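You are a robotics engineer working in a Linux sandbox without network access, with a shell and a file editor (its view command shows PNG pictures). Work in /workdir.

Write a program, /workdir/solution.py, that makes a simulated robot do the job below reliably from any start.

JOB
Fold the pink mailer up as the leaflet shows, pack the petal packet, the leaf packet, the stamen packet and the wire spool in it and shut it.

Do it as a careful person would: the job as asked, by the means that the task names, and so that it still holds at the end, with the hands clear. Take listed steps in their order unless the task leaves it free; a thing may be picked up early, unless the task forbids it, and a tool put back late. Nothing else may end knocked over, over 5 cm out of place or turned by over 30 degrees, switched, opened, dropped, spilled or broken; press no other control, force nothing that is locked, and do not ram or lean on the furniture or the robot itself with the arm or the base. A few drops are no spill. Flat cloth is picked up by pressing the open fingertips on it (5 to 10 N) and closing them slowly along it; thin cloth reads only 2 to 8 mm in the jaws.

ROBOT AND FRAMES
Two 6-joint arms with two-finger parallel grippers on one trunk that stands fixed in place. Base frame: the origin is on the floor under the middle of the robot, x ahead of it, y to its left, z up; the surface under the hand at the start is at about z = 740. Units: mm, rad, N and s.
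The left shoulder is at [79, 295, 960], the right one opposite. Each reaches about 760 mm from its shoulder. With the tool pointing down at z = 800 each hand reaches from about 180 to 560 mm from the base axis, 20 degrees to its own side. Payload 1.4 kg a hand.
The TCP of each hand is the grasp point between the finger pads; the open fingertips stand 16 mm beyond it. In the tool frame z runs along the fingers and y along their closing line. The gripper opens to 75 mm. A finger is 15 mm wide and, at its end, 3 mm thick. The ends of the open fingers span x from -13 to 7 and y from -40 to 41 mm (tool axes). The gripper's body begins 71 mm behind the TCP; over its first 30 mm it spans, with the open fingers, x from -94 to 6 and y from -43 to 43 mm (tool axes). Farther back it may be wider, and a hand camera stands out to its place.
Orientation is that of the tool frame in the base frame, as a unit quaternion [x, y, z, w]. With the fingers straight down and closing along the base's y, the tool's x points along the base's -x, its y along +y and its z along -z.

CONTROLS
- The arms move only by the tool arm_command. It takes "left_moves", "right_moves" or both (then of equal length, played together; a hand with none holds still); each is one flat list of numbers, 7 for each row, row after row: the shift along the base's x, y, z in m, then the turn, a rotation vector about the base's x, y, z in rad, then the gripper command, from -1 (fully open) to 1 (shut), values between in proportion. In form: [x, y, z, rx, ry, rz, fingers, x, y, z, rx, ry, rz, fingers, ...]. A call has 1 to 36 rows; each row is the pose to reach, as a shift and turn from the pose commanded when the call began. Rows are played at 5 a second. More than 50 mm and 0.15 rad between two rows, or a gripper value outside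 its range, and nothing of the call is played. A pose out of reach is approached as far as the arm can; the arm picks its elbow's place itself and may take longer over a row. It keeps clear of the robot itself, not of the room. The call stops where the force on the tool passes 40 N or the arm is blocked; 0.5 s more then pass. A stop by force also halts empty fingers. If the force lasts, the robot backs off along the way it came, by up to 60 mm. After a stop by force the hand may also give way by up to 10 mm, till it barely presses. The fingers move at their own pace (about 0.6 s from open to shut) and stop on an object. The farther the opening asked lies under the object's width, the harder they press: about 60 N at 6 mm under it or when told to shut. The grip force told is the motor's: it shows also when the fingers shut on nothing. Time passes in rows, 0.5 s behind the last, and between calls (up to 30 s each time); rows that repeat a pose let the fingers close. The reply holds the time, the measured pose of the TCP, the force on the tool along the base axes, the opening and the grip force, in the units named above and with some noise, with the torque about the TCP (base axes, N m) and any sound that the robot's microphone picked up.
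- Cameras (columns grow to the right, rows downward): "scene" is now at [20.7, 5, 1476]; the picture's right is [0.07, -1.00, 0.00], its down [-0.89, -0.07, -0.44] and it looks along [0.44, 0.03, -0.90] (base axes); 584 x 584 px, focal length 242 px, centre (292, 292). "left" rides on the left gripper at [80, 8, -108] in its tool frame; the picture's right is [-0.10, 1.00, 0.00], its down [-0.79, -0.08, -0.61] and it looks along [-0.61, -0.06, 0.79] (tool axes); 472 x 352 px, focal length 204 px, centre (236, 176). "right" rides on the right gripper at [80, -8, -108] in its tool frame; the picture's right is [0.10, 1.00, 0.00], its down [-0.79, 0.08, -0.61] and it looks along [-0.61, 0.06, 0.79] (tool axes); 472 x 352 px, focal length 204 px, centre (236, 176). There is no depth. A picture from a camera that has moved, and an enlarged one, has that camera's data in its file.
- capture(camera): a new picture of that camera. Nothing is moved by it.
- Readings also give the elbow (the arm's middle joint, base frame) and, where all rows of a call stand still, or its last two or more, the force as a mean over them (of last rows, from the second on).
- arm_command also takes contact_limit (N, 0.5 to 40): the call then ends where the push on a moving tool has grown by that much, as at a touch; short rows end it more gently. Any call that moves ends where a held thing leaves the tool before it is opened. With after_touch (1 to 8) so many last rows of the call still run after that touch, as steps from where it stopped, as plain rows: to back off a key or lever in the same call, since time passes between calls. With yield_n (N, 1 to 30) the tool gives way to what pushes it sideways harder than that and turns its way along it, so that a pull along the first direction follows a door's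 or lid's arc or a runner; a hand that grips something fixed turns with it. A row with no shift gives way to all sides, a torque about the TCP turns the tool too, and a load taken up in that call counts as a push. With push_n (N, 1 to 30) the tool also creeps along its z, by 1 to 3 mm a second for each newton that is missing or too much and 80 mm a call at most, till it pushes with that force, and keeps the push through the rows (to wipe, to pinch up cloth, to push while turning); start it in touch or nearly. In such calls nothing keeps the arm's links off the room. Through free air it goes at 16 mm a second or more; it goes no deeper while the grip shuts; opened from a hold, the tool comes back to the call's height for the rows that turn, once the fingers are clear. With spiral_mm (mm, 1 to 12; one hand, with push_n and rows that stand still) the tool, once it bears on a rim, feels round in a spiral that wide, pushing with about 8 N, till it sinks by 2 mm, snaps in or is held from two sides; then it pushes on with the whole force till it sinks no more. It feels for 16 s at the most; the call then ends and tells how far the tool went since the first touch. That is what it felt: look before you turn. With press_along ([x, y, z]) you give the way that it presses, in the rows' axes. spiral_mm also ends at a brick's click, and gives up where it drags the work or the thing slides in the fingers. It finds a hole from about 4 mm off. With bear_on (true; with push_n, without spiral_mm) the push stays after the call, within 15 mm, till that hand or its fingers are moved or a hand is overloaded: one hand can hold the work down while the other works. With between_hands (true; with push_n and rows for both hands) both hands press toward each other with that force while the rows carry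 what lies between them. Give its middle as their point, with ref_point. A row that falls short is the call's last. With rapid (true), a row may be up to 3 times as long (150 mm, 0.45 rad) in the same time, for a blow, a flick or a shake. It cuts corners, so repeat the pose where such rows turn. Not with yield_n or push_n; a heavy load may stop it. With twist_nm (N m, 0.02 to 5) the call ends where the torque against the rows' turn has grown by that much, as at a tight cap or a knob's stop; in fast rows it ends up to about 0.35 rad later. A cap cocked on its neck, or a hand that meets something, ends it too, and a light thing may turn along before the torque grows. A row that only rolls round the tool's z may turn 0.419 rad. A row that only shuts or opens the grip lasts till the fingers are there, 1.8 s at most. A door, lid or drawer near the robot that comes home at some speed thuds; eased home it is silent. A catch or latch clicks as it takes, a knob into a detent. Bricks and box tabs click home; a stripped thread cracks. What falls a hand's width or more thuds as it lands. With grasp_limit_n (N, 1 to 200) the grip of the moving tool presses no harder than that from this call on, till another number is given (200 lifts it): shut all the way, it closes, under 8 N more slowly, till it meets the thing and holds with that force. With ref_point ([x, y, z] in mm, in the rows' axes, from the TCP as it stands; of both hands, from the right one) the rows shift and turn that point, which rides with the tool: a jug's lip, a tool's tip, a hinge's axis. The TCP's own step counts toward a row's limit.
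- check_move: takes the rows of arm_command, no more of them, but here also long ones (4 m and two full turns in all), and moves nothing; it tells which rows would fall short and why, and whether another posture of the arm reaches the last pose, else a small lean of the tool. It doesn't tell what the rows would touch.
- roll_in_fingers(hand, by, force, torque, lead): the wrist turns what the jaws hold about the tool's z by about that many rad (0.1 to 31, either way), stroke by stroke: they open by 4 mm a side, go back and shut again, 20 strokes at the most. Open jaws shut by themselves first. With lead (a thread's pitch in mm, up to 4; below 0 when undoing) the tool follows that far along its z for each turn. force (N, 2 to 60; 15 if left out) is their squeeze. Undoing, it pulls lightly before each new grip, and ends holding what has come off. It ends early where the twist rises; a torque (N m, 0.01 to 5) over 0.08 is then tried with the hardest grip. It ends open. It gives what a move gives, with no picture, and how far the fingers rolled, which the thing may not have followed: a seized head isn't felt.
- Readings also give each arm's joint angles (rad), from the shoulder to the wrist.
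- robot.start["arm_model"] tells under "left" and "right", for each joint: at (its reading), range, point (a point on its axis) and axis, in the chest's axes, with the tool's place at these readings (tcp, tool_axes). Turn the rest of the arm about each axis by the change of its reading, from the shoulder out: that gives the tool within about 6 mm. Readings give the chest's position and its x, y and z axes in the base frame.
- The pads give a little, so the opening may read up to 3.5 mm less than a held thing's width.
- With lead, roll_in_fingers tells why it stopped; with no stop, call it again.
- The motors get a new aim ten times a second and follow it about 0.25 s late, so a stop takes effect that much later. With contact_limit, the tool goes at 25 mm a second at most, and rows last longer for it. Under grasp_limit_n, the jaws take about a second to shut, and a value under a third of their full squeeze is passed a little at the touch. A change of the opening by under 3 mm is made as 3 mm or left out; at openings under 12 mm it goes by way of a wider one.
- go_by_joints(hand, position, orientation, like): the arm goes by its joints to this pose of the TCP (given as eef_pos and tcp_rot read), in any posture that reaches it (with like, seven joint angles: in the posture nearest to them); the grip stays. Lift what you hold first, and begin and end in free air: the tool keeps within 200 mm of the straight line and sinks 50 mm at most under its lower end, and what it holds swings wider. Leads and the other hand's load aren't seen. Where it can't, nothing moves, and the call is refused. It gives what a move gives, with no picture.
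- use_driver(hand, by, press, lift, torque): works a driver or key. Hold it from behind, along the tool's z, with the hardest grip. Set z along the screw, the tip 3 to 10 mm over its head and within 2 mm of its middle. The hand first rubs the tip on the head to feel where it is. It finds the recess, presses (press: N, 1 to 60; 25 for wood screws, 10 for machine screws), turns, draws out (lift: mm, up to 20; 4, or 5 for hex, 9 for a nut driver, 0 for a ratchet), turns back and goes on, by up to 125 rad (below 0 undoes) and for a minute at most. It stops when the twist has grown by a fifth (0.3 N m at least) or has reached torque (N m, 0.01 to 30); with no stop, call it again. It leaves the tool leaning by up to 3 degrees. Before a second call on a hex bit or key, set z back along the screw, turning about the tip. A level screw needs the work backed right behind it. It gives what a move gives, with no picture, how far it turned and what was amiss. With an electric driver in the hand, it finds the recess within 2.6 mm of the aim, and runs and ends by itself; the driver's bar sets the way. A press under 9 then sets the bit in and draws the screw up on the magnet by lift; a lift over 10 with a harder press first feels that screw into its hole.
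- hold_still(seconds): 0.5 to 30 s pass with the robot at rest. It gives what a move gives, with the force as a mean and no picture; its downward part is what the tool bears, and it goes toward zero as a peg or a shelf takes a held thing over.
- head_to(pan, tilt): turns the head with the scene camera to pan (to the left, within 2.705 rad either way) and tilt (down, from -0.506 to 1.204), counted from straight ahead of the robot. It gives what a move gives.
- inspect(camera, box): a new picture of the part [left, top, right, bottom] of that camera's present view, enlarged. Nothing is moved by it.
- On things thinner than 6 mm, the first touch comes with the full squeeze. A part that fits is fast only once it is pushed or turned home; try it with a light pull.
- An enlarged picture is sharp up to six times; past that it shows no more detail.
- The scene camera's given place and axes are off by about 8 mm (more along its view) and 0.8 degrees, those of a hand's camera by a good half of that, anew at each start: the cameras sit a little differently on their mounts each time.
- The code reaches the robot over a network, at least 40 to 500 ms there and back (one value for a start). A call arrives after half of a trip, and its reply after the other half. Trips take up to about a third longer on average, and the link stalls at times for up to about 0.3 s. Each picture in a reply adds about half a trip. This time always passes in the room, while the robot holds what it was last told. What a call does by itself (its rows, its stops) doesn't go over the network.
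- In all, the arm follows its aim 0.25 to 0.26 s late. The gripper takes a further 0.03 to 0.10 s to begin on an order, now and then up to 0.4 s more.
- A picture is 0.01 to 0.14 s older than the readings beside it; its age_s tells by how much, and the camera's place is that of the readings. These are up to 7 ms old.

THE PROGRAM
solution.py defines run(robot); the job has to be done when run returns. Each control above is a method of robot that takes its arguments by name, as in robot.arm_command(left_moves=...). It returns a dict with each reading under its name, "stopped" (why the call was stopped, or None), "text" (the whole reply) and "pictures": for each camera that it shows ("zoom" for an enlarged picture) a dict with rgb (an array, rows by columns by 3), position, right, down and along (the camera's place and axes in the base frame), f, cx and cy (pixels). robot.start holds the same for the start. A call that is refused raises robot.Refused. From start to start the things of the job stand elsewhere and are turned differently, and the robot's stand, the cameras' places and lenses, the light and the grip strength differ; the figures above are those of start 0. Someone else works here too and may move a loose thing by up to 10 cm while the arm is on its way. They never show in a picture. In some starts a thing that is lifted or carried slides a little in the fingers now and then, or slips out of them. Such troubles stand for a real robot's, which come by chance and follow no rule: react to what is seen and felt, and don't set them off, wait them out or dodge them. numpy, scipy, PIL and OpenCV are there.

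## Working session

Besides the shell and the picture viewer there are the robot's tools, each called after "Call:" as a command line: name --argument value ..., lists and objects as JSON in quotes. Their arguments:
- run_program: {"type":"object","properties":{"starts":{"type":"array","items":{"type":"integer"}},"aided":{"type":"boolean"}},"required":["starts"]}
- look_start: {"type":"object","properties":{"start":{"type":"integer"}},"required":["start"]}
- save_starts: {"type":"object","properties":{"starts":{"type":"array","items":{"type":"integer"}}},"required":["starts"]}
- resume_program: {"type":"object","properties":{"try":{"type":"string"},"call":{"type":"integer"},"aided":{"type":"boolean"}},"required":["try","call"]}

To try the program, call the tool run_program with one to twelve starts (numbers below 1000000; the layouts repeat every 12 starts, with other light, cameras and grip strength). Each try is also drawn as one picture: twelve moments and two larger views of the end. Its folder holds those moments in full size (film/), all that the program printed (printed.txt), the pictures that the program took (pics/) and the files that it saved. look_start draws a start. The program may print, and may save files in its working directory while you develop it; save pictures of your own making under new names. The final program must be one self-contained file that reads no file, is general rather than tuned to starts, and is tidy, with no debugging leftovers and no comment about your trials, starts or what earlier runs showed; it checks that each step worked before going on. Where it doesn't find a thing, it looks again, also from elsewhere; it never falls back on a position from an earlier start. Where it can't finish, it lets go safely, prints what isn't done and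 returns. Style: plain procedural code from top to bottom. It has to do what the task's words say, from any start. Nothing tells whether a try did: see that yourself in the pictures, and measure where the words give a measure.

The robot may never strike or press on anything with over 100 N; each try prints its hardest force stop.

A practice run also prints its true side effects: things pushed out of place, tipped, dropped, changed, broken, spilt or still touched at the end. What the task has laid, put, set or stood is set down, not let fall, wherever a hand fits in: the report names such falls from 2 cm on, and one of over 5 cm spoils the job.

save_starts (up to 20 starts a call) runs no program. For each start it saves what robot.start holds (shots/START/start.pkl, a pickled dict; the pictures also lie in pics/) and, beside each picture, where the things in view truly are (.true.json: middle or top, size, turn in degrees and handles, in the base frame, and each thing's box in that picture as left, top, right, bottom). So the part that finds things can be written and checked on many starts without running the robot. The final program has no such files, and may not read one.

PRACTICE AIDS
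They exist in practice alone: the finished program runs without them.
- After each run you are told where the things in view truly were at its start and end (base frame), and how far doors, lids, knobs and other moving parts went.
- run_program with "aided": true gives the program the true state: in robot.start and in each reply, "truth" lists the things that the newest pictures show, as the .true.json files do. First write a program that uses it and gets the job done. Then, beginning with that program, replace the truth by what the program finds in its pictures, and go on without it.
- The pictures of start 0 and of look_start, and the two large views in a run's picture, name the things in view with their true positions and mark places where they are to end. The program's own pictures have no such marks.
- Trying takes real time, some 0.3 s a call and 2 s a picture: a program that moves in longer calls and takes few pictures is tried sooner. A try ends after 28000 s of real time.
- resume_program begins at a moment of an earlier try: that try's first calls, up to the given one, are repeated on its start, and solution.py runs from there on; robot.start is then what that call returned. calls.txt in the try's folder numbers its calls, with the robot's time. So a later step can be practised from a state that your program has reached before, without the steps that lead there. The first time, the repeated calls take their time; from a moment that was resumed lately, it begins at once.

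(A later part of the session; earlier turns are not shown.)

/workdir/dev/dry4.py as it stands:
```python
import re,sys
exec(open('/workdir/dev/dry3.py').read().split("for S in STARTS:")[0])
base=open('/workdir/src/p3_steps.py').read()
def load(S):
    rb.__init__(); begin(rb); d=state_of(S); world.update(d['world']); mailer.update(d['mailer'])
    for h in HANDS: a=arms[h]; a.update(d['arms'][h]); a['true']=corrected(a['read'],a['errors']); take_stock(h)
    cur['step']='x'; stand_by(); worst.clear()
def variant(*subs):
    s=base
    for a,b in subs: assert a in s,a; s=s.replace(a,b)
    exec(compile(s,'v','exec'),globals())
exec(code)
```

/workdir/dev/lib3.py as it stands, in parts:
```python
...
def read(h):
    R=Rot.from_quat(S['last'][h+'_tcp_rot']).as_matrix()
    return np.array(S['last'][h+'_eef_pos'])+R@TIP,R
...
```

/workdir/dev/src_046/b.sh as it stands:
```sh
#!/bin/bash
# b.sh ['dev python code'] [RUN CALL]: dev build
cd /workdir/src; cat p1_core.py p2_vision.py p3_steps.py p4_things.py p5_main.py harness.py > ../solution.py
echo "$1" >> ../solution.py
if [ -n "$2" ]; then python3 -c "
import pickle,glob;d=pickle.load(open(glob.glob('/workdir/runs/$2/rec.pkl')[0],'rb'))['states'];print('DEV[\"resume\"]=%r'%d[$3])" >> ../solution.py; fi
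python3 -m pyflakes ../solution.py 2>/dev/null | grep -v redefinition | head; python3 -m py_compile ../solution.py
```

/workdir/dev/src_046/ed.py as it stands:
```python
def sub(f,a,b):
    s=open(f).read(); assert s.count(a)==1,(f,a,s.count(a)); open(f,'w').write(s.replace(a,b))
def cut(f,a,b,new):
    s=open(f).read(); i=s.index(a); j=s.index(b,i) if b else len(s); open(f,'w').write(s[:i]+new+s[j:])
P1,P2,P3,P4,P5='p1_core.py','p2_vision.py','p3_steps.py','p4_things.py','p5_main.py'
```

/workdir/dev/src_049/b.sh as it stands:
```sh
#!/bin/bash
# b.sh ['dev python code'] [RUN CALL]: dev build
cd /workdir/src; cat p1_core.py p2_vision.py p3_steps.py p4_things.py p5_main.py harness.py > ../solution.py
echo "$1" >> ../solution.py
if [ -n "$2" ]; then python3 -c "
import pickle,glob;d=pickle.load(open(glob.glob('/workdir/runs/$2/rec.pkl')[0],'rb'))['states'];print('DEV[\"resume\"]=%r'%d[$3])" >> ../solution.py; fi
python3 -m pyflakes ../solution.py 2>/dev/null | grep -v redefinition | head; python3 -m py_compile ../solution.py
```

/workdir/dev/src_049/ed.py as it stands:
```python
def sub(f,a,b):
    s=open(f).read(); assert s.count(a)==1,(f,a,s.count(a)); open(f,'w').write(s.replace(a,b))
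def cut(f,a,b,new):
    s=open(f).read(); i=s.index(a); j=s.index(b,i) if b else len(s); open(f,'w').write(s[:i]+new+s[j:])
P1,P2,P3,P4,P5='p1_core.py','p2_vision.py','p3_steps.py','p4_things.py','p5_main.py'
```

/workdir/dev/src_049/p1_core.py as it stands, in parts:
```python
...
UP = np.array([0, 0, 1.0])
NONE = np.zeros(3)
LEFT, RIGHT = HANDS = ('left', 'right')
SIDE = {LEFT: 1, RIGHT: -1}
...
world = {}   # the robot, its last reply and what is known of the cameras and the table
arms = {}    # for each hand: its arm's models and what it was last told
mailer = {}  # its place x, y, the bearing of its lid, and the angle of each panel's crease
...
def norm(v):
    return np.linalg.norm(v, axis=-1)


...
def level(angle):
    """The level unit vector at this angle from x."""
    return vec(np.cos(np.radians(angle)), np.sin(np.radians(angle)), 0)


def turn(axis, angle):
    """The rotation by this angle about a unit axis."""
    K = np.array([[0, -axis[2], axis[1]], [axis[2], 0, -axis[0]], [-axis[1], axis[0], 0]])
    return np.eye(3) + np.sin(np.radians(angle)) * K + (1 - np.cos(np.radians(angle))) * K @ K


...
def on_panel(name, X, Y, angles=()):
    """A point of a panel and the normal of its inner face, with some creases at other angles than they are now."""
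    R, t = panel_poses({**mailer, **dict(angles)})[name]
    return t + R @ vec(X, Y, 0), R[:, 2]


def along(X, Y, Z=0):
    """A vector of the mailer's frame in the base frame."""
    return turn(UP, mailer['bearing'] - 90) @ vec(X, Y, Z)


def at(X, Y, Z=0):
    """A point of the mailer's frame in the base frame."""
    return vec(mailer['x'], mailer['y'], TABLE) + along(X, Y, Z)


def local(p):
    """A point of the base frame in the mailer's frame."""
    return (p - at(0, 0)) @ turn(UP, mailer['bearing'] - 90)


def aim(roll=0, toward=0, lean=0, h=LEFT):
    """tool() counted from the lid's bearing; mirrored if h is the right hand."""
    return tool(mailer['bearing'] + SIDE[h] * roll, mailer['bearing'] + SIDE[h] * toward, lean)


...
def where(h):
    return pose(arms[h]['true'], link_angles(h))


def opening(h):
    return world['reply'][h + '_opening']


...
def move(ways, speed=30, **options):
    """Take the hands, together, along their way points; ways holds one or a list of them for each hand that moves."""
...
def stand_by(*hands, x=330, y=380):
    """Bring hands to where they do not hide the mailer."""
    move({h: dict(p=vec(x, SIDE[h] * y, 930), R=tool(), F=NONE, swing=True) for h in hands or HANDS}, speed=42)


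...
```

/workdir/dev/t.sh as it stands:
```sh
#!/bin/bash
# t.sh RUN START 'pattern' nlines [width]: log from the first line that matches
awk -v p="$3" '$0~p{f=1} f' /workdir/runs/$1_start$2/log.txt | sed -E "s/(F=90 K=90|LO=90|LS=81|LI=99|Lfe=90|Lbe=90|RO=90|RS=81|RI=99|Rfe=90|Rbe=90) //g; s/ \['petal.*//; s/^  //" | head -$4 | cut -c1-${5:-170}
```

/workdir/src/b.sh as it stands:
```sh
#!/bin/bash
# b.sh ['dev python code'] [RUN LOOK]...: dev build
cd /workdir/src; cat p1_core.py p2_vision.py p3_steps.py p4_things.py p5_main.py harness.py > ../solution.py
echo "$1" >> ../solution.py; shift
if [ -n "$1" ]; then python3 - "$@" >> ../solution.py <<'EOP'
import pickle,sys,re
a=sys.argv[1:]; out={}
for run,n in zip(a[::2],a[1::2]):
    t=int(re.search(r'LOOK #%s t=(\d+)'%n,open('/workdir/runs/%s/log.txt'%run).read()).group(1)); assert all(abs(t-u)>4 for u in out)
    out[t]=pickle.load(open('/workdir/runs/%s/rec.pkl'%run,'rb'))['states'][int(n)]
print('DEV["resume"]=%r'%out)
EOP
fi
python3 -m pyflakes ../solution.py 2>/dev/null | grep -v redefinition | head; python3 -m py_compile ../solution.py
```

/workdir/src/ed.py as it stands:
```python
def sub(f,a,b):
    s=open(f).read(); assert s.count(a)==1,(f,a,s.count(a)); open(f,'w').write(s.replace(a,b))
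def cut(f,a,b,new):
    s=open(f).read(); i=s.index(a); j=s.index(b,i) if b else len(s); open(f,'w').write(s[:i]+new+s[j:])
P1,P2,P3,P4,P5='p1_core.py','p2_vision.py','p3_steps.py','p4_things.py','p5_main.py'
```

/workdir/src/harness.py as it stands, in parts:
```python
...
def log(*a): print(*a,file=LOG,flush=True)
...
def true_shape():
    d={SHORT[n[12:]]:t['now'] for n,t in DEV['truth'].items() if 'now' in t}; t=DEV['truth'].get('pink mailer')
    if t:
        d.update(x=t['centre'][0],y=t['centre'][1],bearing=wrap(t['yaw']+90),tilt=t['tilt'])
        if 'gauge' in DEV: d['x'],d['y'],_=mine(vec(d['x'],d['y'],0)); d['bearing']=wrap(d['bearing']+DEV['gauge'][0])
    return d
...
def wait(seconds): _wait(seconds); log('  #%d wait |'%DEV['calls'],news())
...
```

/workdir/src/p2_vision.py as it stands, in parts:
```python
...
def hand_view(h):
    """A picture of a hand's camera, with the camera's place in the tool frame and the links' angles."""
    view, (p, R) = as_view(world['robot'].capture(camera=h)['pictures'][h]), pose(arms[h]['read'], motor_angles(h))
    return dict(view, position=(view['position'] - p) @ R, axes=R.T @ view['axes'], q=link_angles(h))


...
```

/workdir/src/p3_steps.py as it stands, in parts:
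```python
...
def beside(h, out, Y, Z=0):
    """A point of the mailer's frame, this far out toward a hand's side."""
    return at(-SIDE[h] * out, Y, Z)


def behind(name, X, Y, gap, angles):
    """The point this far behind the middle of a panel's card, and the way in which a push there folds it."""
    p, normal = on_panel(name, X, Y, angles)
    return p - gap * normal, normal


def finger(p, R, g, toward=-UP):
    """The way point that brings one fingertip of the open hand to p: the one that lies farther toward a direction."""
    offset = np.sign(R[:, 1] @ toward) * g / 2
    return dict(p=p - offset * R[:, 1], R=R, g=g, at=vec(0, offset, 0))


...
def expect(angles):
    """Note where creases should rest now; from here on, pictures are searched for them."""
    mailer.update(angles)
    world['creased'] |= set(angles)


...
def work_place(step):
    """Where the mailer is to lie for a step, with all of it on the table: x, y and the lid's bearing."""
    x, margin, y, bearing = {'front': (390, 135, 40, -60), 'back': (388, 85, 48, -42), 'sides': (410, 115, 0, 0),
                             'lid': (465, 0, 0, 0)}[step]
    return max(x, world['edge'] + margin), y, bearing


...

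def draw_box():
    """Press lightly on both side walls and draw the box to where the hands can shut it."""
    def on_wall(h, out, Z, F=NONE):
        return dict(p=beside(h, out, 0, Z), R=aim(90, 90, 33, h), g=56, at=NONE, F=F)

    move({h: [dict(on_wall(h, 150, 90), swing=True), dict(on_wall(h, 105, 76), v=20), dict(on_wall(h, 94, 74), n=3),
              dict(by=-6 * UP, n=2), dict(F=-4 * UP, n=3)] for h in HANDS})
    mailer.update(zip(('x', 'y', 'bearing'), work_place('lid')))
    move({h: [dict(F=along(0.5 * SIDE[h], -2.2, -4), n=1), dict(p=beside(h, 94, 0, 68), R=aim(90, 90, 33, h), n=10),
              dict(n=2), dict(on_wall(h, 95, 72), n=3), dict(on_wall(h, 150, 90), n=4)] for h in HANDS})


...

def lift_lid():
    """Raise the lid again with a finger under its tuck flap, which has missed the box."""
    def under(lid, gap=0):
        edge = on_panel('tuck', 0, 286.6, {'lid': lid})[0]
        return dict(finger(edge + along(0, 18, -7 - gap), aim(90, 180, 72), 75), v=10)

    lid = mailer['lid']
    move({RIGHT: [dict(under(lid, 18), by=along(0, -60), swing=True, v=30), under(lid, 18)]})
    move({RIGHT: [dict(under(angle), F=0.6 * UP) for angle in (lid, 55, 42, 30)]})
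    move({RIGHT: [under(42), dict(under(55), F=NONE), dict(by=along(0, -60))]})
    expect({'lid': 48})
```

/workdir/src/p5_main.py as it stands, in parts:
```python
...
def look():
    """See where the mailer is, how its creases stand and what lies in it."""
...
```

```bash
cd /workdir; cat > dev/x8.py <<'EOF'
def both(tag): log(tag,*['%s%s'%(h[0],np.round(local(where(h)[0]),1)) for h in HANDS],'box',np.round([true_shape()[k] for k in('x','y','bearing')],1))
def hook():
    look(); draw_box(); look(); t=true_shape(); log('vision err',[round(mailer[k]-t[k],1) for k in('x','y','bearing')])
    for lean,c in ((30,-92.5),(30,-95),(30,-97),(20,-95),(20,-97),(20,-99),(12,-99)):
        t=true_shape(); mailer.update({k:t[k] for k in('x','y','bearing')})
        if mailer['x']>490: stand_by(); draw_box(); t=true_shape(); mailer.update({k:t[k] for k in('x','y','bearing')})
        move({LEFT: [dict(p=at(-150, 16, 90), R=aim(90, 90, lean), g=40, at=NONE, swing=True), dict(p=at(-108, 16, 76), v=20),
                 dict(p=at(c, 16, 73), n=3), dict(by=-5 * UP, n=2), dict(F=-5 * UP, n=2), dict(F=-20 * UP, n=4)],
              RIGHT:[dict(p=at(0,-110,50),R=aim(0,180,50),g=0,at=NONE,swing=True),dict(p=at(0,-66,40))]},grasp_limit_n=200)
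        both('PIN %d %.1f'%(lean,c))
        for f in (3,5):
            move({RIGHT:[dict(p=at(0,-62,40),F=along(0,f),n=4),dict(n=10)]}); both('  push %d'%f)
        move({RIGHT:[dict(F=NONE,n=3),dict(by=along(0,-50,20))]})
        move({LEFT: [dict(F=NONE, n=3), dict(by=along(-30, 0, 40))]})
    raise Quit
DEV['hook']=hook
EOF
src/b.sh "$(cat dev/x8.py)" 049_start21 385
```

```text
(no output)
```

Call:
resume_program --try "049_start21" --call 384 --aided true

```text
start 21: the program ran to its end; ended at 1200 s after 56 calls; force stops 0; side effects: none; picture: runs/057_start21/film.png
truly, at the start (base frame, mm): pink mailer middle [390.0, -11.0, 741.0], turned -133.0 degrees; petal packet middle [468.0, 311.0, 749.0], turned 5.0 degrees; pink mailer inside top [393.0, -13.0, 743.0], turned -133.0 degrees; leaf packet middle [357.0, 245.0, 748.0], turned 74.0 degrees; stamen packet middle [286.0, -356.0, 748.0], turned 32.0 degrees; wire spool middle [362.0, -353.0, 748.0], turned 48.0 degrees; pink mailer right back ear middle [372.0, -158.0, 741.0], turned to 0.0 degrees (shut 90.0, open 0.0); pink mailer right wall top middle [278.0, -132.0, 741.0], turned to 0.0 degrees (shut 90.0, open 0.0); pink mailer right outer wall middle [302.0, -106.0, 741.0], turned to -0.0 degrees (shut 90.0, open 0.0); pink mailer right inner wall middle [255.0, -157.0, 741.0], turned to 0.0 degrees (shut 90.0, open 0.0); pink mailer right lid wing middle [443.0, -210.0, 741.0], turned to 0.0 degrees (shut 90.0, open 0.0); pink mailer back wall middle [455.0, -71.0, 741.0], turned to -0.0 degrees (shut 90.0, open 0.0); pink mailer front wall middle [325.0, 49.0, 741.0], turned to 0.0 degrees (shut 90.0, open 0.0); pink mailer left front ear middle [407.0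, 136.0, 741.0], turned to -0.0 degrees (shut 90.0, open 0.0); pink mailer right front ear middle [245.0, -40.0, 741.0], turned to -0.0 degrees (shut 90.0, open 0.0); pink mailer lid middle [518.0, -129.0, 741.0], turned to -0.0 degrees (shut 90.0, open 0.0)
truly, at the end (base frame, mm): pink mailer middle [458.0, 30.0, 742.0], turned -110.0 degrees; petal packet middle [490.0, 85.0, 752.0], turned -27.0 degrees; leaf packet middle [472.0, 47.0, 751.0], turned -28.0 degrees; stamen packet middle [473.0, 4.0, 751.0], turned -22.0 degrees; wire spool middle [425.0, 26.0, 751.0], turned 57.0 degrees; pink mailer left lid wing middle [493.0, 112.0, 835.0], turned to 86.5 degrees (shut 90.0, open 0.0); pink mailer left wall top middle [490.0, 120.0, 804.0], turned to 94.9 degrees (shut 90.0, open 0.0); pink mailer right front ear middle [397.0, -49.0, 771.0], turned to 89.5 degrees (shut 90.0, open 0.0); pink mailer front wall middle [405.0, 49.0, 773.0], turned to 90.5 degrees (shut 90.0, open 0.0); pink mailer left outer wall middle [491.0, 123.0, 773.0], turned to 89.6 degrees (shut 90.0, open 0.0); pink mailer left inner wall middle [489.0, 117.0, 773.0], turned to 85.2 degrees (shut 90.0, open 0.0); pink mailer right wall top middle [426.0, -59.0, 805.0], turned to 80.9 degrees (shut 90.0, open 0.0); pink mailer right inner wall middle [428.0, -56.0, 775.0], turned to 98.4 degrees (shut 90.0, open 0.0); pink mailer right lid wing middle [434.0, -55.0, 835.0], turned to 87.1 degrees (shut 90.0, open 0.0); pink mailer right outer wall middle [425.0, -63.0, 773.0], turned to 89.6 degrees (shut 90.0, open 0.0); pink mailer tuck flap middle [425.0, 42.0, 888.0], turned to 64.5 degrees (shut 90.0, open 0.0)
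truly, parts that move: pink mailer right back ear turns from 90 (shut) to 0 (open) degrees: 0 at the start, 0 to 0 on the way, 0 at the end; pink mailer right wall top turns from 90 (shut) to 0 (open) degrees: 0 at the start, 0 to 81 on the way, 80.9 at the end; pink mailer right outer wall turns from 90 (shut) to 0 (open) degrees: -0 at the start, -0 to 89.6 on the way, 89.6 at the end; pink mailer right inner wall turns from 90 (shut) to 0 (open) degrees: 0 at the start, 0 to 98.8 on the way, 98.4 at the end; pink mailer right lid wing turns from 90 (shut) to 0 (open) degrees: 0 at the start, 0 to 88.3 on the way, 87.1 at the end; pink mailer back wall turns from 90 (shut) to 0 (open) degrees: -0 at the start, -0 to 91.2 on the way, 90.5 at the end; pink mailer front wall turns from 90 (shut) to 0 (open) degrees: 0 at the start, 0 to 91.2 on the way, 90.5 at the end; pink mailer left front ear turns from 90 (shut) to 0 (open) degrees: -0 at the start, -0 to 89.5 on the way, 89.5 at the end
```

```bash
cd /workdir; grep -E "PIN|push|vision|CRASH|NOTE" runs/057_start21/log.txt
```

```text
vision err [np.float64(0.1), np.float64(-0.9), np.float64(0.2)]
PIN 30 -92.5 l[-91.2  16.1  73.2] r[ -0.3 -66.2  41.4] box [469.9   1.9  -1. ]
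  push 3 l[-91.3  15.4  72.2] r[ -1.1 -59.2  43.5] box [469.9   1.9   0. ]
  push 5 l[-91.2  16.4  72.3] r[ -1.3 -58.5  43.9] box [471.9   1.9   0. ]
PIN 30 -95.0 l[-94.9  16.4  71.5] r[  0.2 -65.4  40. ] box [480.9  -2.1   5. ]
  push 3 l[-94.   15.9  70.7] r[ -0.1 -60.1  42.7] box [481.9  -3.1   5. ]
  push 5 l[-93.7  16.9  70.5] r[ -0.8 -53.3  46.4] box [490.9  -6.1  10. ]
PIN 30 -97.0 l[-119.1   18.5   66.4] r[ -0.9 -68.5  40. ] box [461.9   6.9  -5. ]
  push 3 l[-119.2   18.2   64.2] r[  1.5 -60.1  39.9] box [469.9   4.9   0. ]
  push 5 l[-117.9   18.5   63.6] r[  2.4 -59.3  40. ] box [470.9   3.9   0. ]
PIN 20 -95.0 l[-95.5  16.8  69.9] r[ -1.3 -65.   42.6] box [471.9  -9.1   0. ]
  push 3 l[-95.3  16.3  69.6] r[ -1.7 -60.7  43.6] box [472.9  -9.1   0. ]
  push 5 l[-95.2  16.8  69.7] r[ -1.4 -60.3  43. ] box [472.9  -9.1   0. ]
PIN 20 -97.0 l[-97.1  16.1  69.7] r[ -0.1 -66.4  41.2] box [473.9  -9.1   0. ]
  push 3 l[-96.   16.7  69.8] r[  0.3 -57.   44.5] box [479.9 -13.1   4. ]
  push 5 l[-94.9  17.5  70. ] r[ -1.4 -52.   47.9] box [486.9 -15.1   7. ]
PIN 20 -99.0 l[-129.6  -13.8    9.6] r[ -0.5 -65.7  40.3] box [496.9 -14.1   7. ]
  push 3 l[-129.6  -13.5    9.6] r[  1.3 -56.1  45.2] box [504.9 -11.1  11. ]
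  push 5 l[-129.8  -13.7    9.5] r[  1.4 -48.8  51. ] box [513.9  -6.   15. ]
PIN 12 -99.0 l[-116.4   27.9   70.6] r[ 55.4 -64.5  53. ] box [456.9  34.9 -20. ]
  push 3 l[-118.1   29.4   70.8] r[ 58.7 -55.4  48.4] box [461.9  35.9 -17. ]
  push 5 l[-118.5   29.6   70.6] r[ 58.9 -53.5  46.8] box [463.9  35.9 -16. ]
```

```bash
cd /workdir; cat > dev/x8.py <<'EOF'
def tip():
    p,R=where(LEFT); return local(p+R[:,1]*np.sign(R[2,1])*opening(LEFT)/2)
def both(tag): log(tag,'l',np.round(tip(),1),'g%.1f ff%.0f'%(opening(LEFT),world['reply']['left_finger_force']),'r',np.round(local(where(RIGHT)[0]),1),'box',np.round([true_shape()[k] for k in('x','y','bearing','tilt')],1))
def pin(c,force,lean=60,g=14):
    def on_wall(out,Z): return finger(at(-out,0,Z),aim(0,90,lean),g,UP)
    return [dict(on_wall(150,85),swing=True),dict(on_wall(104,71),v=20),dict(on_wall(-c,71),n=4),dict(by=-5*UP,n=2),dict(F=-force*UP,n=5)]
def hook():
    look(); draw_box(); look(); t=true_shape(); log('vision err',[round(mailer[k]-t[k],1) for k in('x','y','bearing')])
    for c,force in ((-90.5,12),(-87,12),(-94,12),(-90.5,16),(-97,16)):
        t=true_shape(); mailer.update({k:t[k] for k in('x','y','bearing')})
        if mailer['x']>490: stand_by(); draw_box(); t=true_shape(); mailer.update({k:t[k] for k in('x','y','bearing')})
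        log('before',np.round([t[k] for k in('x','y','bearing')],1))
        move({LEFT: pin(c,force),
              RIGHT:[dict(p=at(-35,-110,50),R=aim(0,180,50),g=0,at=NONE,swing=True),dict(p=at(-35,-66,40))]},grasp_limit_n=200)
        both('PIN %.1f %d'%(c,force))
        if c==-87: hand_view(LEFT)
        for f in (3,5):
            move({RIGHT:[dict(p=at(-35,-62,40),F=along(0,f),n=4),dict(n=10)]}); both('  push %d'%f)
        move({RIGHT:[dict(F=NONE,n=3),dict(by=along(0,-50,20))]})
        move({LEFT: [dict(F=NONE, n=4), dict(by=along(-40, 0, 25))]})
    raise Quit
DEV['hook']=hook
EOF
src/b.sh "$(cat dev/x8.py)" 049_start21 385; python3 dev/dry4.py "
exec(open('dev/x8.py').read().split('def hook')[0])
for S in (12,13,14,16,18,21,23):
    load(S); mailer.update(BOX,x=475); move({LEFT:pin(-90.5,16)}); report(S,np.round(arms[LEFT]['motors'],2))
"
```

```text
12 [0.12 1.07 1.52 0.5  0.85 0.17] {}
13 [0.09 1.07 1.51 0.49 0.83 0.08] {}
14 [0.13 0.99 1.67 0.35 0.85 0.21] {}
16 [0.13 1.05 1.55 0.43 0.86 0.2 ] {}
18 [0.1  1.14 1.37 0.59 0.83 0.11] {}
21 [0.07 1.21 1.25 0.71 0.83 0.07] {}
23 [0.1  1.07 1.51 0.5  0.89 0.14] {}
```

Call:
resume_program --try "049_start21" --call 384 --aided true

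```text
start 21: the program ran to its end; ended at 1169 s after 47 calls; force stops 0; side effects: none; picture: runs/058_start21/film.png
truly, at the start (base frame, mm): pink mailer middle [390.0, -11.0, 741.0], turned -133.0 degrees; petal packet middle [468.0, 311.0, 749.0], turned 5.0 degrees; pink mailer inside top [393.0, -13.0, 743.0], turned -133.0 degrees; leaf packet middle [357.0, 245.0, 748.0], turned 74.0 degrees; stamen packet middle [286.0, -356.0, 748.0], turned 32.0 degrees; wire spool middle [362.0, -353.0, 748.0], turned 48.0 degrees; pink mailer right back ear middle [372.0, -158.0, 741.0], turned to 0.0 degrees (shut 90.0, open 0.0); pink mailer right wall top middle [278.0, -132.0, 741.0], turned to 0.0 degrees (shut 90.0, open 0.0); pink mailer right outer wall middle [302.0, -106.0, 741.0], turned to -0.0 degrees (shut 90.0, open 0.0); pink mailer right inner wall middle [255.0, -157.0, 741.0], turned to 0.0 degrees (shut 90.0, open 0.0); pink mailer right lid wing middle [443.0, -210.0, 741.0], turned to 0.0 degrees (shut 90.0, open 0.0); pink mailer back wall middle [455.0, -71.0, 741.0], turned to -0.0 degrees (shut 90.0, open 0.0); pink mailer front wall middle [325.0, 49.0, 741.0], turned to 0.0 degrees (shut 90.0, open 0.0); pink mailer left front ear middle [407.0, 136.0, 741.0], turned to -0.0 degrees (shut 90.0, open 0.0); pink mailer right front ear middle [245.0, -40.0, 741.0], turned to -0.0 degrees (shut 90.0, open 0.0); pink mailer lid middle [518.0, -129.0, 741.0], turned to -0.0 degrees (shut 90.0, open 0.0)
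truly, at the end (base frame, mm): pink mailer middle [496.0, 112.0, 741.0], turned -154.0 degrees; petal packet middle [554.0, 141.0, 752.0], turned -65.0 degrees; pink mailer inside top [498.0, 108.0, 743.0], turned -154.0 degrees; leaf packet middle [503.0, 117.0, 751.0], turned -63.0 degrees; stamen packet middle [468.0, 85.0, 751.0], turned -62.0 degrees; wire spool middle [433.0, 119.0, 751.0], turned 17.0 degrees; pink mailer right wall top middle [410.0, 70.0, 805.0], turned to 80.4 degrees (shut 90.0, open 0.0); pink mailer front wall middle [471.0, 162.0, 773.0], turned to 90.8 degrees (shut 90.0, open 0.0); pink mailer right outer wall middle [407.0, 69.0, 773.0], turned to 89.6 degrees (shut 90.0, open 0.0); pink mailer right inner wall middle [414.0, 72.0, 775.0], turned to 98.8 degrees (shut 90.0, open 0.0); pink mailer right lid wing middle [420.0, 62.0, 845.0], turned to 83.0 degrees (shut 90.0, open 0.0); pink mailer tuck flap middle [488.0, 128.0, 907.0], turned to 57.3 degrees (shut 90.0, open 0.0); pink mailer lid middle [510.0, 82.0, 854.0], turned to 24.9 degrees (shut 90.0, open 0.0); pink mailer left wall top middle [581.0, 154.0, 804.0], turned to 93.2 degrees (shut 90.0, open 0.0); pink mailer left lid wing middle [582.0, 141.0, 845.0], turned to 81.1 degrees (shut 90.0, open 0.0); pink mailer left inner wall middle [578.0, 152.0, 773.0], turned to 86.1 degrees (shut 90.0, open 0.0)
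truly, parts that move: pink mailer right back ear turns from 90 (shut) to 0 (open) degrees: 0 at the start, 0 to 0 on the way, 0 at the end; pink mailer right wall top turns from 90 (shut) to 0 (open) degrees: 0 at the start, 0 to 80.5 on the way, 80.4 at the end; pink mailer right outer wall turns from 90 (shut) to 0 (open) degrees: -0 at the start, -0 to 90.4 on the way, 89.6 at the end; pink mailer right inner wall turns from 90 (shut) to 0 (open) degrees: 0 at the start, 0 to 98.8 on the way, 98.8 at the end; pink mailer right lid wing turns from 90 (shut) to 0 (open) degrees: 0 at the start, 0 to 87.9 on the way, 83 at the end; pink mailer back wall turns from 90 (shut) to 0 (open) degrees: -0 at the start, -0 to 91.2 on the way, 90.3 at the end; pink mailer front wall turns from 90 (shut) to 0 (open) degrees: 0 at the start, 0 to 91.2 on the way, 90.8 at the end; pink mailer left front ear turns from 90 (shut) to 0 (open) degrees: -0 at the start, -0 to 89.5 on the way, 89.5 at the end
```

```bash
cd /workdir; grep -E "PIN|push|vision|CRASH|NOTE|before" runs/058_start21/log.txt
```

```text
vision err [np.float64(0.1), np.float64(-0.9), np.float64(-0.3)]
before [466.9   1.9   0. ]
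PIN -90.5 12 l [-89.6  -0.3  69.2] g15.5 ff6 r [-35.9 -66.2  42.3] box [467.9   1.9  -1.    0. ]
  push 3 l [-89.6  -0.3  69.2] g15.5 ff6 r [-35.9 -59.4  44.5] box [467.9   1.9  -1.    0. ]
  push 5 l [-89.4   0.9  69.6] g15.5 ff6 r [-37.  -59.8  43.7] box [469.9   1.9   0.    0. ]
before [469.9   1.9   0. ]
PIN -87.0 12 l [-86.5   0.6  70. ] g15.5 ff5 r [-35.5 -64.3  42.2] box [470.9   0.9   0.    0. ]
  push 3 l [-86.6   0.   69.2] g15.5 ff6 r [-36.6 -61.   43.4] box [470.9   0.9   0.    0. ]
  push 5 l [-86.6   0.3  69.4] g15.5 ff6 r [-36.6 -60.8  43.1] box [471.9  -0.1   0.    0. ]
before [471.9  -0.1   0. ]
PIN -94.0 12 l [-93.5  -0.2  69.5] g15.5 ff6 r [-35.1 -65.5  42. ] box [470.9  -0.1   0.    0. ]
  push 3 l [-93.4  -0.2  68.7] g15.5 ff6 r [-35.3 -62.2  41.9] box [471.9  -0.1   0.    0. ]
  push 5 l [-106.8   -4.3   18.4] g14.0 ff0 r [-37.8 -40.1  55.8] box [493.9  -3.1   1.    0. ]
before [475.9  -2.1   0. ]
PIN -90.5 16 l [-114.1   31.    81.1] g11.2 ff0 r [-19.3 -73.5  44.2] box [518.9  72.  -28.   18. ]
  push 3 l [-114.2   33.9   77.8] g10.8 ff0 r [-11.3 -62.2  44.4] box [524.9  72.  -25.   16. ]
  push 5 l [-114.    37.2   74.4] g10.2 ff0 r [ -6.6 -55.5  41.2] box [526.9  72.  -24.   13. ]
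before [461.9   6.9  -1. ]
PIN -97.0 16 l [-99.4   0.2  70.6] g12.2 ff0 r [-32.2 -69.1  38.2] box [479.9 101.9 -63.    0. ]
  push 3 l [-99.3   0.6  70.5] g12.2 ff0 r [-28.1 -67.4  34.7] box [479.9 101.9 -63.    0. ]
  push 5 l [-98.5   0.7  70.4] g12.0 ff0 r [-26.9 -66.1  35.2] box [480.9 101.9 -63.    0. ]
```

```bash
cd /workdir; f=$(ls runs/058_start21/pics/*left.png | tail -1); python3 -c "
from PIL import Image
m=Image.open('$f'); m.resize((944,704),Image.LANCZOS).save('v.png')"
```

```text
(no output)
```

View /workdir/v.png

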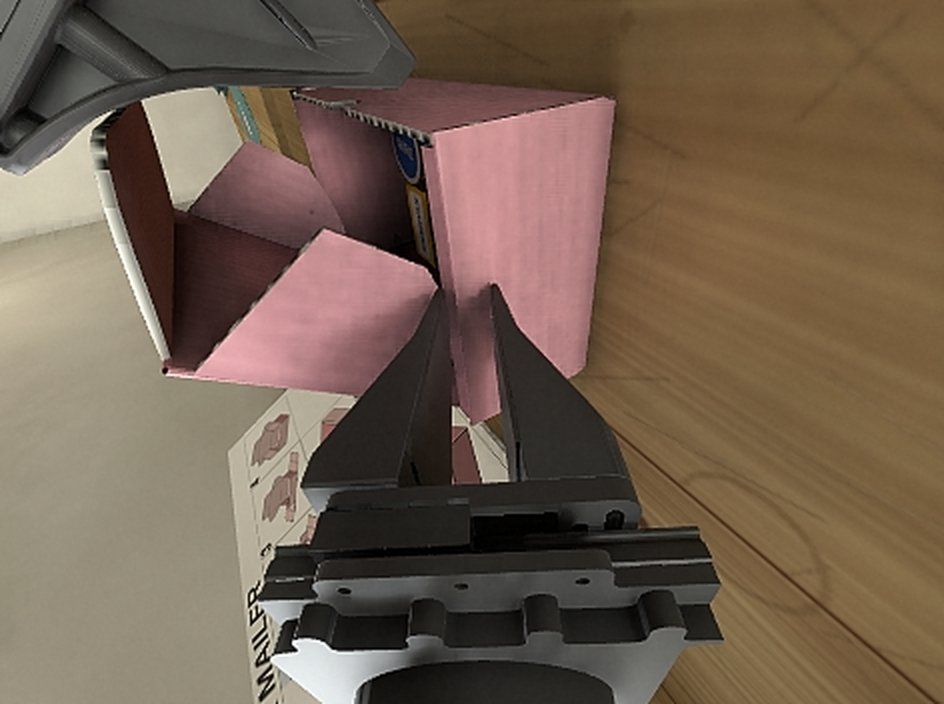

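```bash
cd /workdir/src; python3 - <<'EOF'
from ed import *
s=open(P3).read(); i=s.index("def draw_box():"); j=s.index("def lift_lid():")
s=s[:i]+'''def on_wall(h, out, Z):
    """The way point of a hand that lies nearly level beside the box, by its upper fingertip."""
    return finger(beside(h, out, 0, Z), aim(0, 100, 62, h), 14, UP)


def pin_wall(h, out, force):
    """Way points that bring the jaws astride a side wall's outer top edge, and press down there."""
    return [dict(on_wall(h, 150, 85), swing=True), dict(on_wall(h, 104, 71), v=20), dict(on_wall(h, out, 71), n=4),
            dict(by=-5 * UP, n=2), dict(F=-force * UP, n=5)]


def unpin(h):
    return [dict(F=NONE, n=4), dict(by=along(-45 * SIDE[h], 0, 25))]


def draw_box():
    """Press lightly on both side walls and draw the box to where the hands can shut it."""
    move({h: pin_wall(h, 89, 4) for h in HANDS}, grasp_limit_n=200)
    mailer.update(zip(('x', 'y', 'bearing'), work_place('lid')))
    move({h: [dict(F=along(0, -2.2, -4), n=1), dict(on_wall(h, 89, 66), n=10), dict(n=2), *unpin(h)] for h in HANDS})


def from_front():
    R = aim(90, 180, 48)
    return turn(R[:, 1] * np.sign(R[2, 1]), 15) @ R


def on_lid(lid, force):
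    """The way point of the right hand's upper finger on the lid."""
    p, normal = behind('lid', -15, 209, 2.5, {'lid': lid})
    return dict(finger(p, from_front(), 60, UP), F=normal * force, n=3)


def tuck_in():
    """Pin the box, push the tuck flap in behind the front wall with one finger and lower the lid with the other."""
    def on_tuck(lid, tuck, gap=0, g=36, steep=55):
        p, normal = on_panel('tuck', -20, 263, {'lid': lid, 'tuck': tuck})
        moment = 164 * np.clip(np.radians(tuck - rest + 22), 0, 0.58 + 0.004 * tuck) * (tuck > rest)
        down, back, _ = level(min(tuck + lid - 90, steep))
        return dict(finger(p - normal * (gap + 3 + 3 * max(0, -normal[2] - 0.6)), from_front(), g), n=3,
                    F=moment / 34 * along(0, back, -down))

    def pinned():
        return norm(where(LEFT)[0] - arms[LEFT]['p']) < 10

    lid, rest = mailer['lid'], mailer['tuck']
    move({LEFT: pin_wall(LEFT, 85, 15),
          RIGHT: [dict(on_tuck(lid, rest, 50), swing=True, n=0), dict(on_tuck(lid, rest, 8), v=20, n=0)]},
         grasp_limit_n=200)
    if pinned():
        move({RIGHT: [on_tuck(*stage) for stage in ((lid, rest), (lid + 1, 80), (lid + 2, 92), (46, 104), (47, 116))]})
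        move({RIGHT: [on_tuck(*stage, 0, 33, 50) for stage in ((54, 116), (61, 114), (68, 112))]})
    if pinned() and local(where(RIGHT)[0])[2] < 104:
        expect({'lid': 90, 'tuck': 90})
        move({RIGHT: [dict(on_lid(70, 2.5), g=45), on_lid(74, 3), on_lid(82, 3)]})
        move({LEFT: unpin(LEFT)})
        press_home()
    else:
        move({RIGHT: [on_tuck(45, 95), on_tuck(45, 65, 15), on_tuck(45, 65, 60)]})
        move({LEFT: unpin(LEFT)})


def press_home():
    move({RIGHT: [on_lid(90, 3.5), on_lid(92, 7)]})
    wait(5)
    move({RIGHT: [dict(F=NONE, n=3), dict(by=along(0, -10, 15), v=5), dict(by=along(30, -10, 70))]})


def press_lid():
    """Press down a lid whose tuck flap is in."""
    start = on_lid(mailer['lid'], 0)
    move({RIGHT: [dict(start, by=along(0, -20, 60), swing=True, n=0), dict(start, by=10 * UP, n=0), start]})
    expect({'lid': 90, 'tuck': 90})
    press_home()


'''+s[j:]
open(P3,'w').write(s)
EOF
cd ..; python3 dev/dry4.py "
for S in range(12,24):
    load(S); mailer.update(BOX,x=540); tuck_in(); stand_by(); report(S,'tuck'); 
    if S in(14,21): mailer.update(BOX,x=560,bearing=8); draw_box(); stand_by(); report('   draw'); mailer.update(lid=67,tuck=60); lift_lid(); stand_by(); report('   lift'); mailer.update(lid=82,tuck=95); press_lid(); report('   press')
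" | cut -c1-400
```

```text
12 tuck {}
13 tuck {}
14 tuck {}
   draw {'draw_box:2 r j3': np.float64(0.3), 'draw_box:4 r j3': np.float64(0.51)}
   lift {'lift_lid:7 r plate': 3}
   press {}
15 tuck {}
16 tuck {}
17 tuck {}
18 tuck {}
19 tuck {}
20 tuck {}
21 tuck {}
   draw {'r UNREACH draw_box:2': (7, 1, 0), 'draw_box:2 r j3': np.float64(0.3), 'draw_box:4 r j3': np.float64(0.3)}
   lift {'lift_lid:7 r plate': 12}
   press {}
22 tuck {}
23 tuck {}
```

```bash
cd /workdir/src; sed -i "s/aim(0, 100, 62, h)/aim(15, 105, 62, h)/; s/'lid': (465, 0, 0, 0)/'lid': (527, 0, 0, 0)/" p3_steps.py; cd ..; python3 dev/dry4.py "
for S in (13,14,15,21):
    load(S); mailer.update(BOX,x=540); tuck_in(); stand_by(); report(S,'tuck'); 
    if S in(14,21): mailer.update(BOX,x=560,bearing=8); draw_box(); stand_by(); report('   draw'); mailer.update(lid=67,tuck=60,x=510); lift_lid(); stand_by(); report('   lift'); mailer.update(lid=82,tuck=95,x=545); press_lid(); report('   press')
" | cut -c1-400; src/b.sh "DEV['stop']=lambda s:max(world['tries'][n,] for n in('tuck_in','lift_lid','draw_box','press_lid'))>2" 049_start16 416 049_start23 364 049_start21 394
```

```text
13 tuck {}
14 tuck {}
   draw {'draw_box:2 r j3': np.float64(0.57)}
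   lift {'lift_lid:7 r plate': 18}
   press {}
15 tuck {}
21 tuck {}
   draw {'draw_box:2 r j3': np.float64(0.3), 'draw_box:4 r j3': np.float64(0.58)}
   lift {}
   press {}
```

Call:
resume_program --try "049_start21" --call 393 --aided true

```text
start 21: the program ran to its end; ended at 1168 s after 36 calls; force stops 0; side effects: none; picture: runs/059_start21/film.png
truly, at the start (base frame, mm): pink mailer middle [390.0, -11.0, 741.0], turned -133.0 degrees; petal packet middle [468.0, 311.0, 749.0], turned 5.0 degrees; pink mailer inside top [393.0, -13.0, 743.0], turned -133.0 degrees; leaf packet middle [357.0, 245.0, 748.0], turned 74.0 degrees; stamen packet middle [286.0, -356.0, 748.0], turned 32.0 degrees; wire spool middle [362.0, -353.0, 748.0], turned 48.0 degrees; pink mailer right back ear middle [372.0, -158.0, 741.0], turned to 0.0 degrees (shut 90.0, open 0.0); pink mailer right wall top middle [278.0, -132.0, 741.0], turned to 0.0 degrees (shut 90.0, open 0.0); pink mailer right outer wall middle [302.0, -106.0, 741.0], turned to -0.0 degrees (shut 90.0, open 0.0); pink mailer right inner wall middle [255.0, -157.0, 741.0], turned to 0.0 degrees (shut 90.0, open 0.0); pink mailer right lid wing middle [443.0, -210.0, 741.0], turned to 0.0 degrees (shut 90.0, open 0.0); pink mailer back wall middle [455.0, -71.0, 741.0], turned to -0.0 degrees (shut 90.0, open 0.0); pink mailer front wall middle [325.0, 49.0, 741.0], turned to 0.0 degrees (shut 90.0, open 0.0); pink mailer left front ear middle [407.0, 136.0, 741.0], turned to -0.0 degrees (shut 90.0, open 0.0); pink mailer right front ear middle [245.0, -40.0, 741.0], turned to -0.0 degrees (shut 90.0, open 0.0); pink mailer lid middle [518.0, -129.0, 741.0], turned to -0.0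 degrees (shut 90.0, open 0.0)
truly, at the end (base frame, mm): pink mailer middle [549.0, 12.0, 741.0], turned -86.0 degrees; pink mailer right wall top middle [555.0, -83.0, 805.0], turned to 80.6 degrees (shut 90.0, open 0.0); pink mailer left wall top middle [543.0, 107.0, 805.0], turned to 83.3 degrees (shut 90.0, open 0.0); pink mailer left front ear middle [511.0, 105.0, 772.0], turned to 89.5 degrees (shut 90.0, open 0.0); pink mailer right outer wall middle [555.0, -86.0, 773.0], turned to 89.6 degrees (shut 90.0, open 0.0); pink mailer left outer wall middle [543.0, 110.0, 773.0], turned to 89.6 degrees (shut 90.0, open 0.0); pink mailer right inner wall middle [555.0, -79.0, 775.0], turned to 98.7 degrees (shut 90.0, open 0.0); pink mailer left inner wall middle [543.0, 104.0, 774.0], turned to 96.9 degrees (shut 90.0, open 0.0); pink mailer right lid wing middle [556.0, -75.0, 779.0], turned to 89.0 degrees (shut 90.0, open 0.0); pink mailer left lid wing middle [545.0, 100.0, 779.0], turned to 88.1 degrees (shut 90.0, open 0.0); pink mailer front wall middle [492.0, 9.0, 773.0], turned to 89.5 degrees (shut 90.0, open 0.0); pink mailer tuck flap middle [495.0, 9.0, 772.0], turned to 88.1 degrees (shut 90.0, open 0.0)
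truly, parts that move: pink mailer right back ear turns from 90 (shut) to 0 (open) degrees: 0 at the start, 0 to 0 on the way, 0 at the end; pink mailer right wall top turns from 90 (shut) to 0 (open) degrees: 0 at the start, 0 to 80.6 on the way, 80.6 at the end; pink mailer right outer wall turns from 90 (shut) to 0 (open) degrees: -0 at the start, -0 to 90.4 on the way, 89.6 at the end; pink mailer right inner wall turns from 90 (shut) to 0 (open) degrees: 0 at the start, 0 to 98.8 on the way, 98.7 at the end; pink mailer right lid wing turns from 90 (shut) to 0 (open) degrees: 0 at the start, 0 to 89 on the way, 89 at the end; pink mailer back wall turns from 90 (shut) to 0 (open) degrees: -0 at the start, -0 to 91.2 on the way, 90.9 at the end; pink mailer front wall turns from 90 (shut) to 0 (open) degrees: 0 at the start, 0 to 91.1 on the way, 89.5 at the end; pink mailer left front ear turns from 90 (shut) to 0 (open) degrees: -0 at the start, -0 to 89.5 on the way, 89.5 at the end
The mailer is folded, packed and shut.
```

```bash
cd /workdir; dev/t.sh 059 21 'resume' 40 190 | grep -v side_view | sed 's/pein.*//'
```

```text
resume 1041 1041.2
LOOK #8 t=1059 lid=68 tuck=58 LW=90 RW=89 x=548 y=-4 b=6 u0.000 | ERR 
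STEP draw_box
#9 draw_box:2 l(-98,3,59) e(-6,4,-1) g14 f9 r(99,-1,58) e(7,-0,-2) g14 f8 STRETCH0.7 | y=-0
#10 draw_box:4 l(-137,1,83) e(-0,2,-2) g14 f3 r(137,-0,79) e(0,1,-6) g14 f2 | x=536 y=5 b=3
LOOK #15 t=1087 lid=68 tuck=56 LW=90 RW=89 x=536 y=4 b=3 u0.000 | ERR 
STEP lift_lid
#16 lift_lid:7 r(-1,-62,87) e(-1,1,3) g75 f5 | 
#17 lift_lid:8 r(0,-27,186) e(0,-1,-6) g75 f4 | tuck=45 lid=47 x=534 tilt=13
#18 lift_lid:9 r(0,-117,132) e(0,-0,-3) g75 f5 | tuck=52 tilt=0
LOOK #23 t=1120 lid=48 tuck=53 LW=90 RW=89 x=532 y=4 b=2 u0.000 | ERR  
STEP tuck_in
#24 tuck_in:13 l(-89,-0,64) e(-1,0,4) g15 f19 r(-19,-51,155) e(1,-2,-1) g36 f2 | y=-1
#25 tuck_in:17 r(-19,-29,116) e(1,-4,-6) g36 f9 | tuck=105 lid=52 K=88
#26 tuck_in:18 r(-17,-37,84) e(3,0,-1) g33 f6 | tuck=102 lid=72
#27 tuck_in:21 r(-12,-57,51) e(3,-5,-6) g60 f5 | tuck=93 lid=86
#28 tuck_in:22 l(-133,-1,80) e(-0,0,-5) g14 f2 | 
#29 press_home:1 r(-14,-56,42) e(1,-3,0) g60 f11 | tuck=88 lid=92 K=91
#30 wait | 
#31 press_home:3 r(15,-74,125) e(0,-0,-1) g60 f4 | 
LOOK #36 t=1168 lid=92 tuck=86 LW=90 RW=89 x=532 y=-2 b=4 u0.000 | ERR  
END t=1168 LS=83 LW=88 RW=89 LI=97 tuck=88 F=90 lid=92 K=91 x=534 y=-1 b=4 
```

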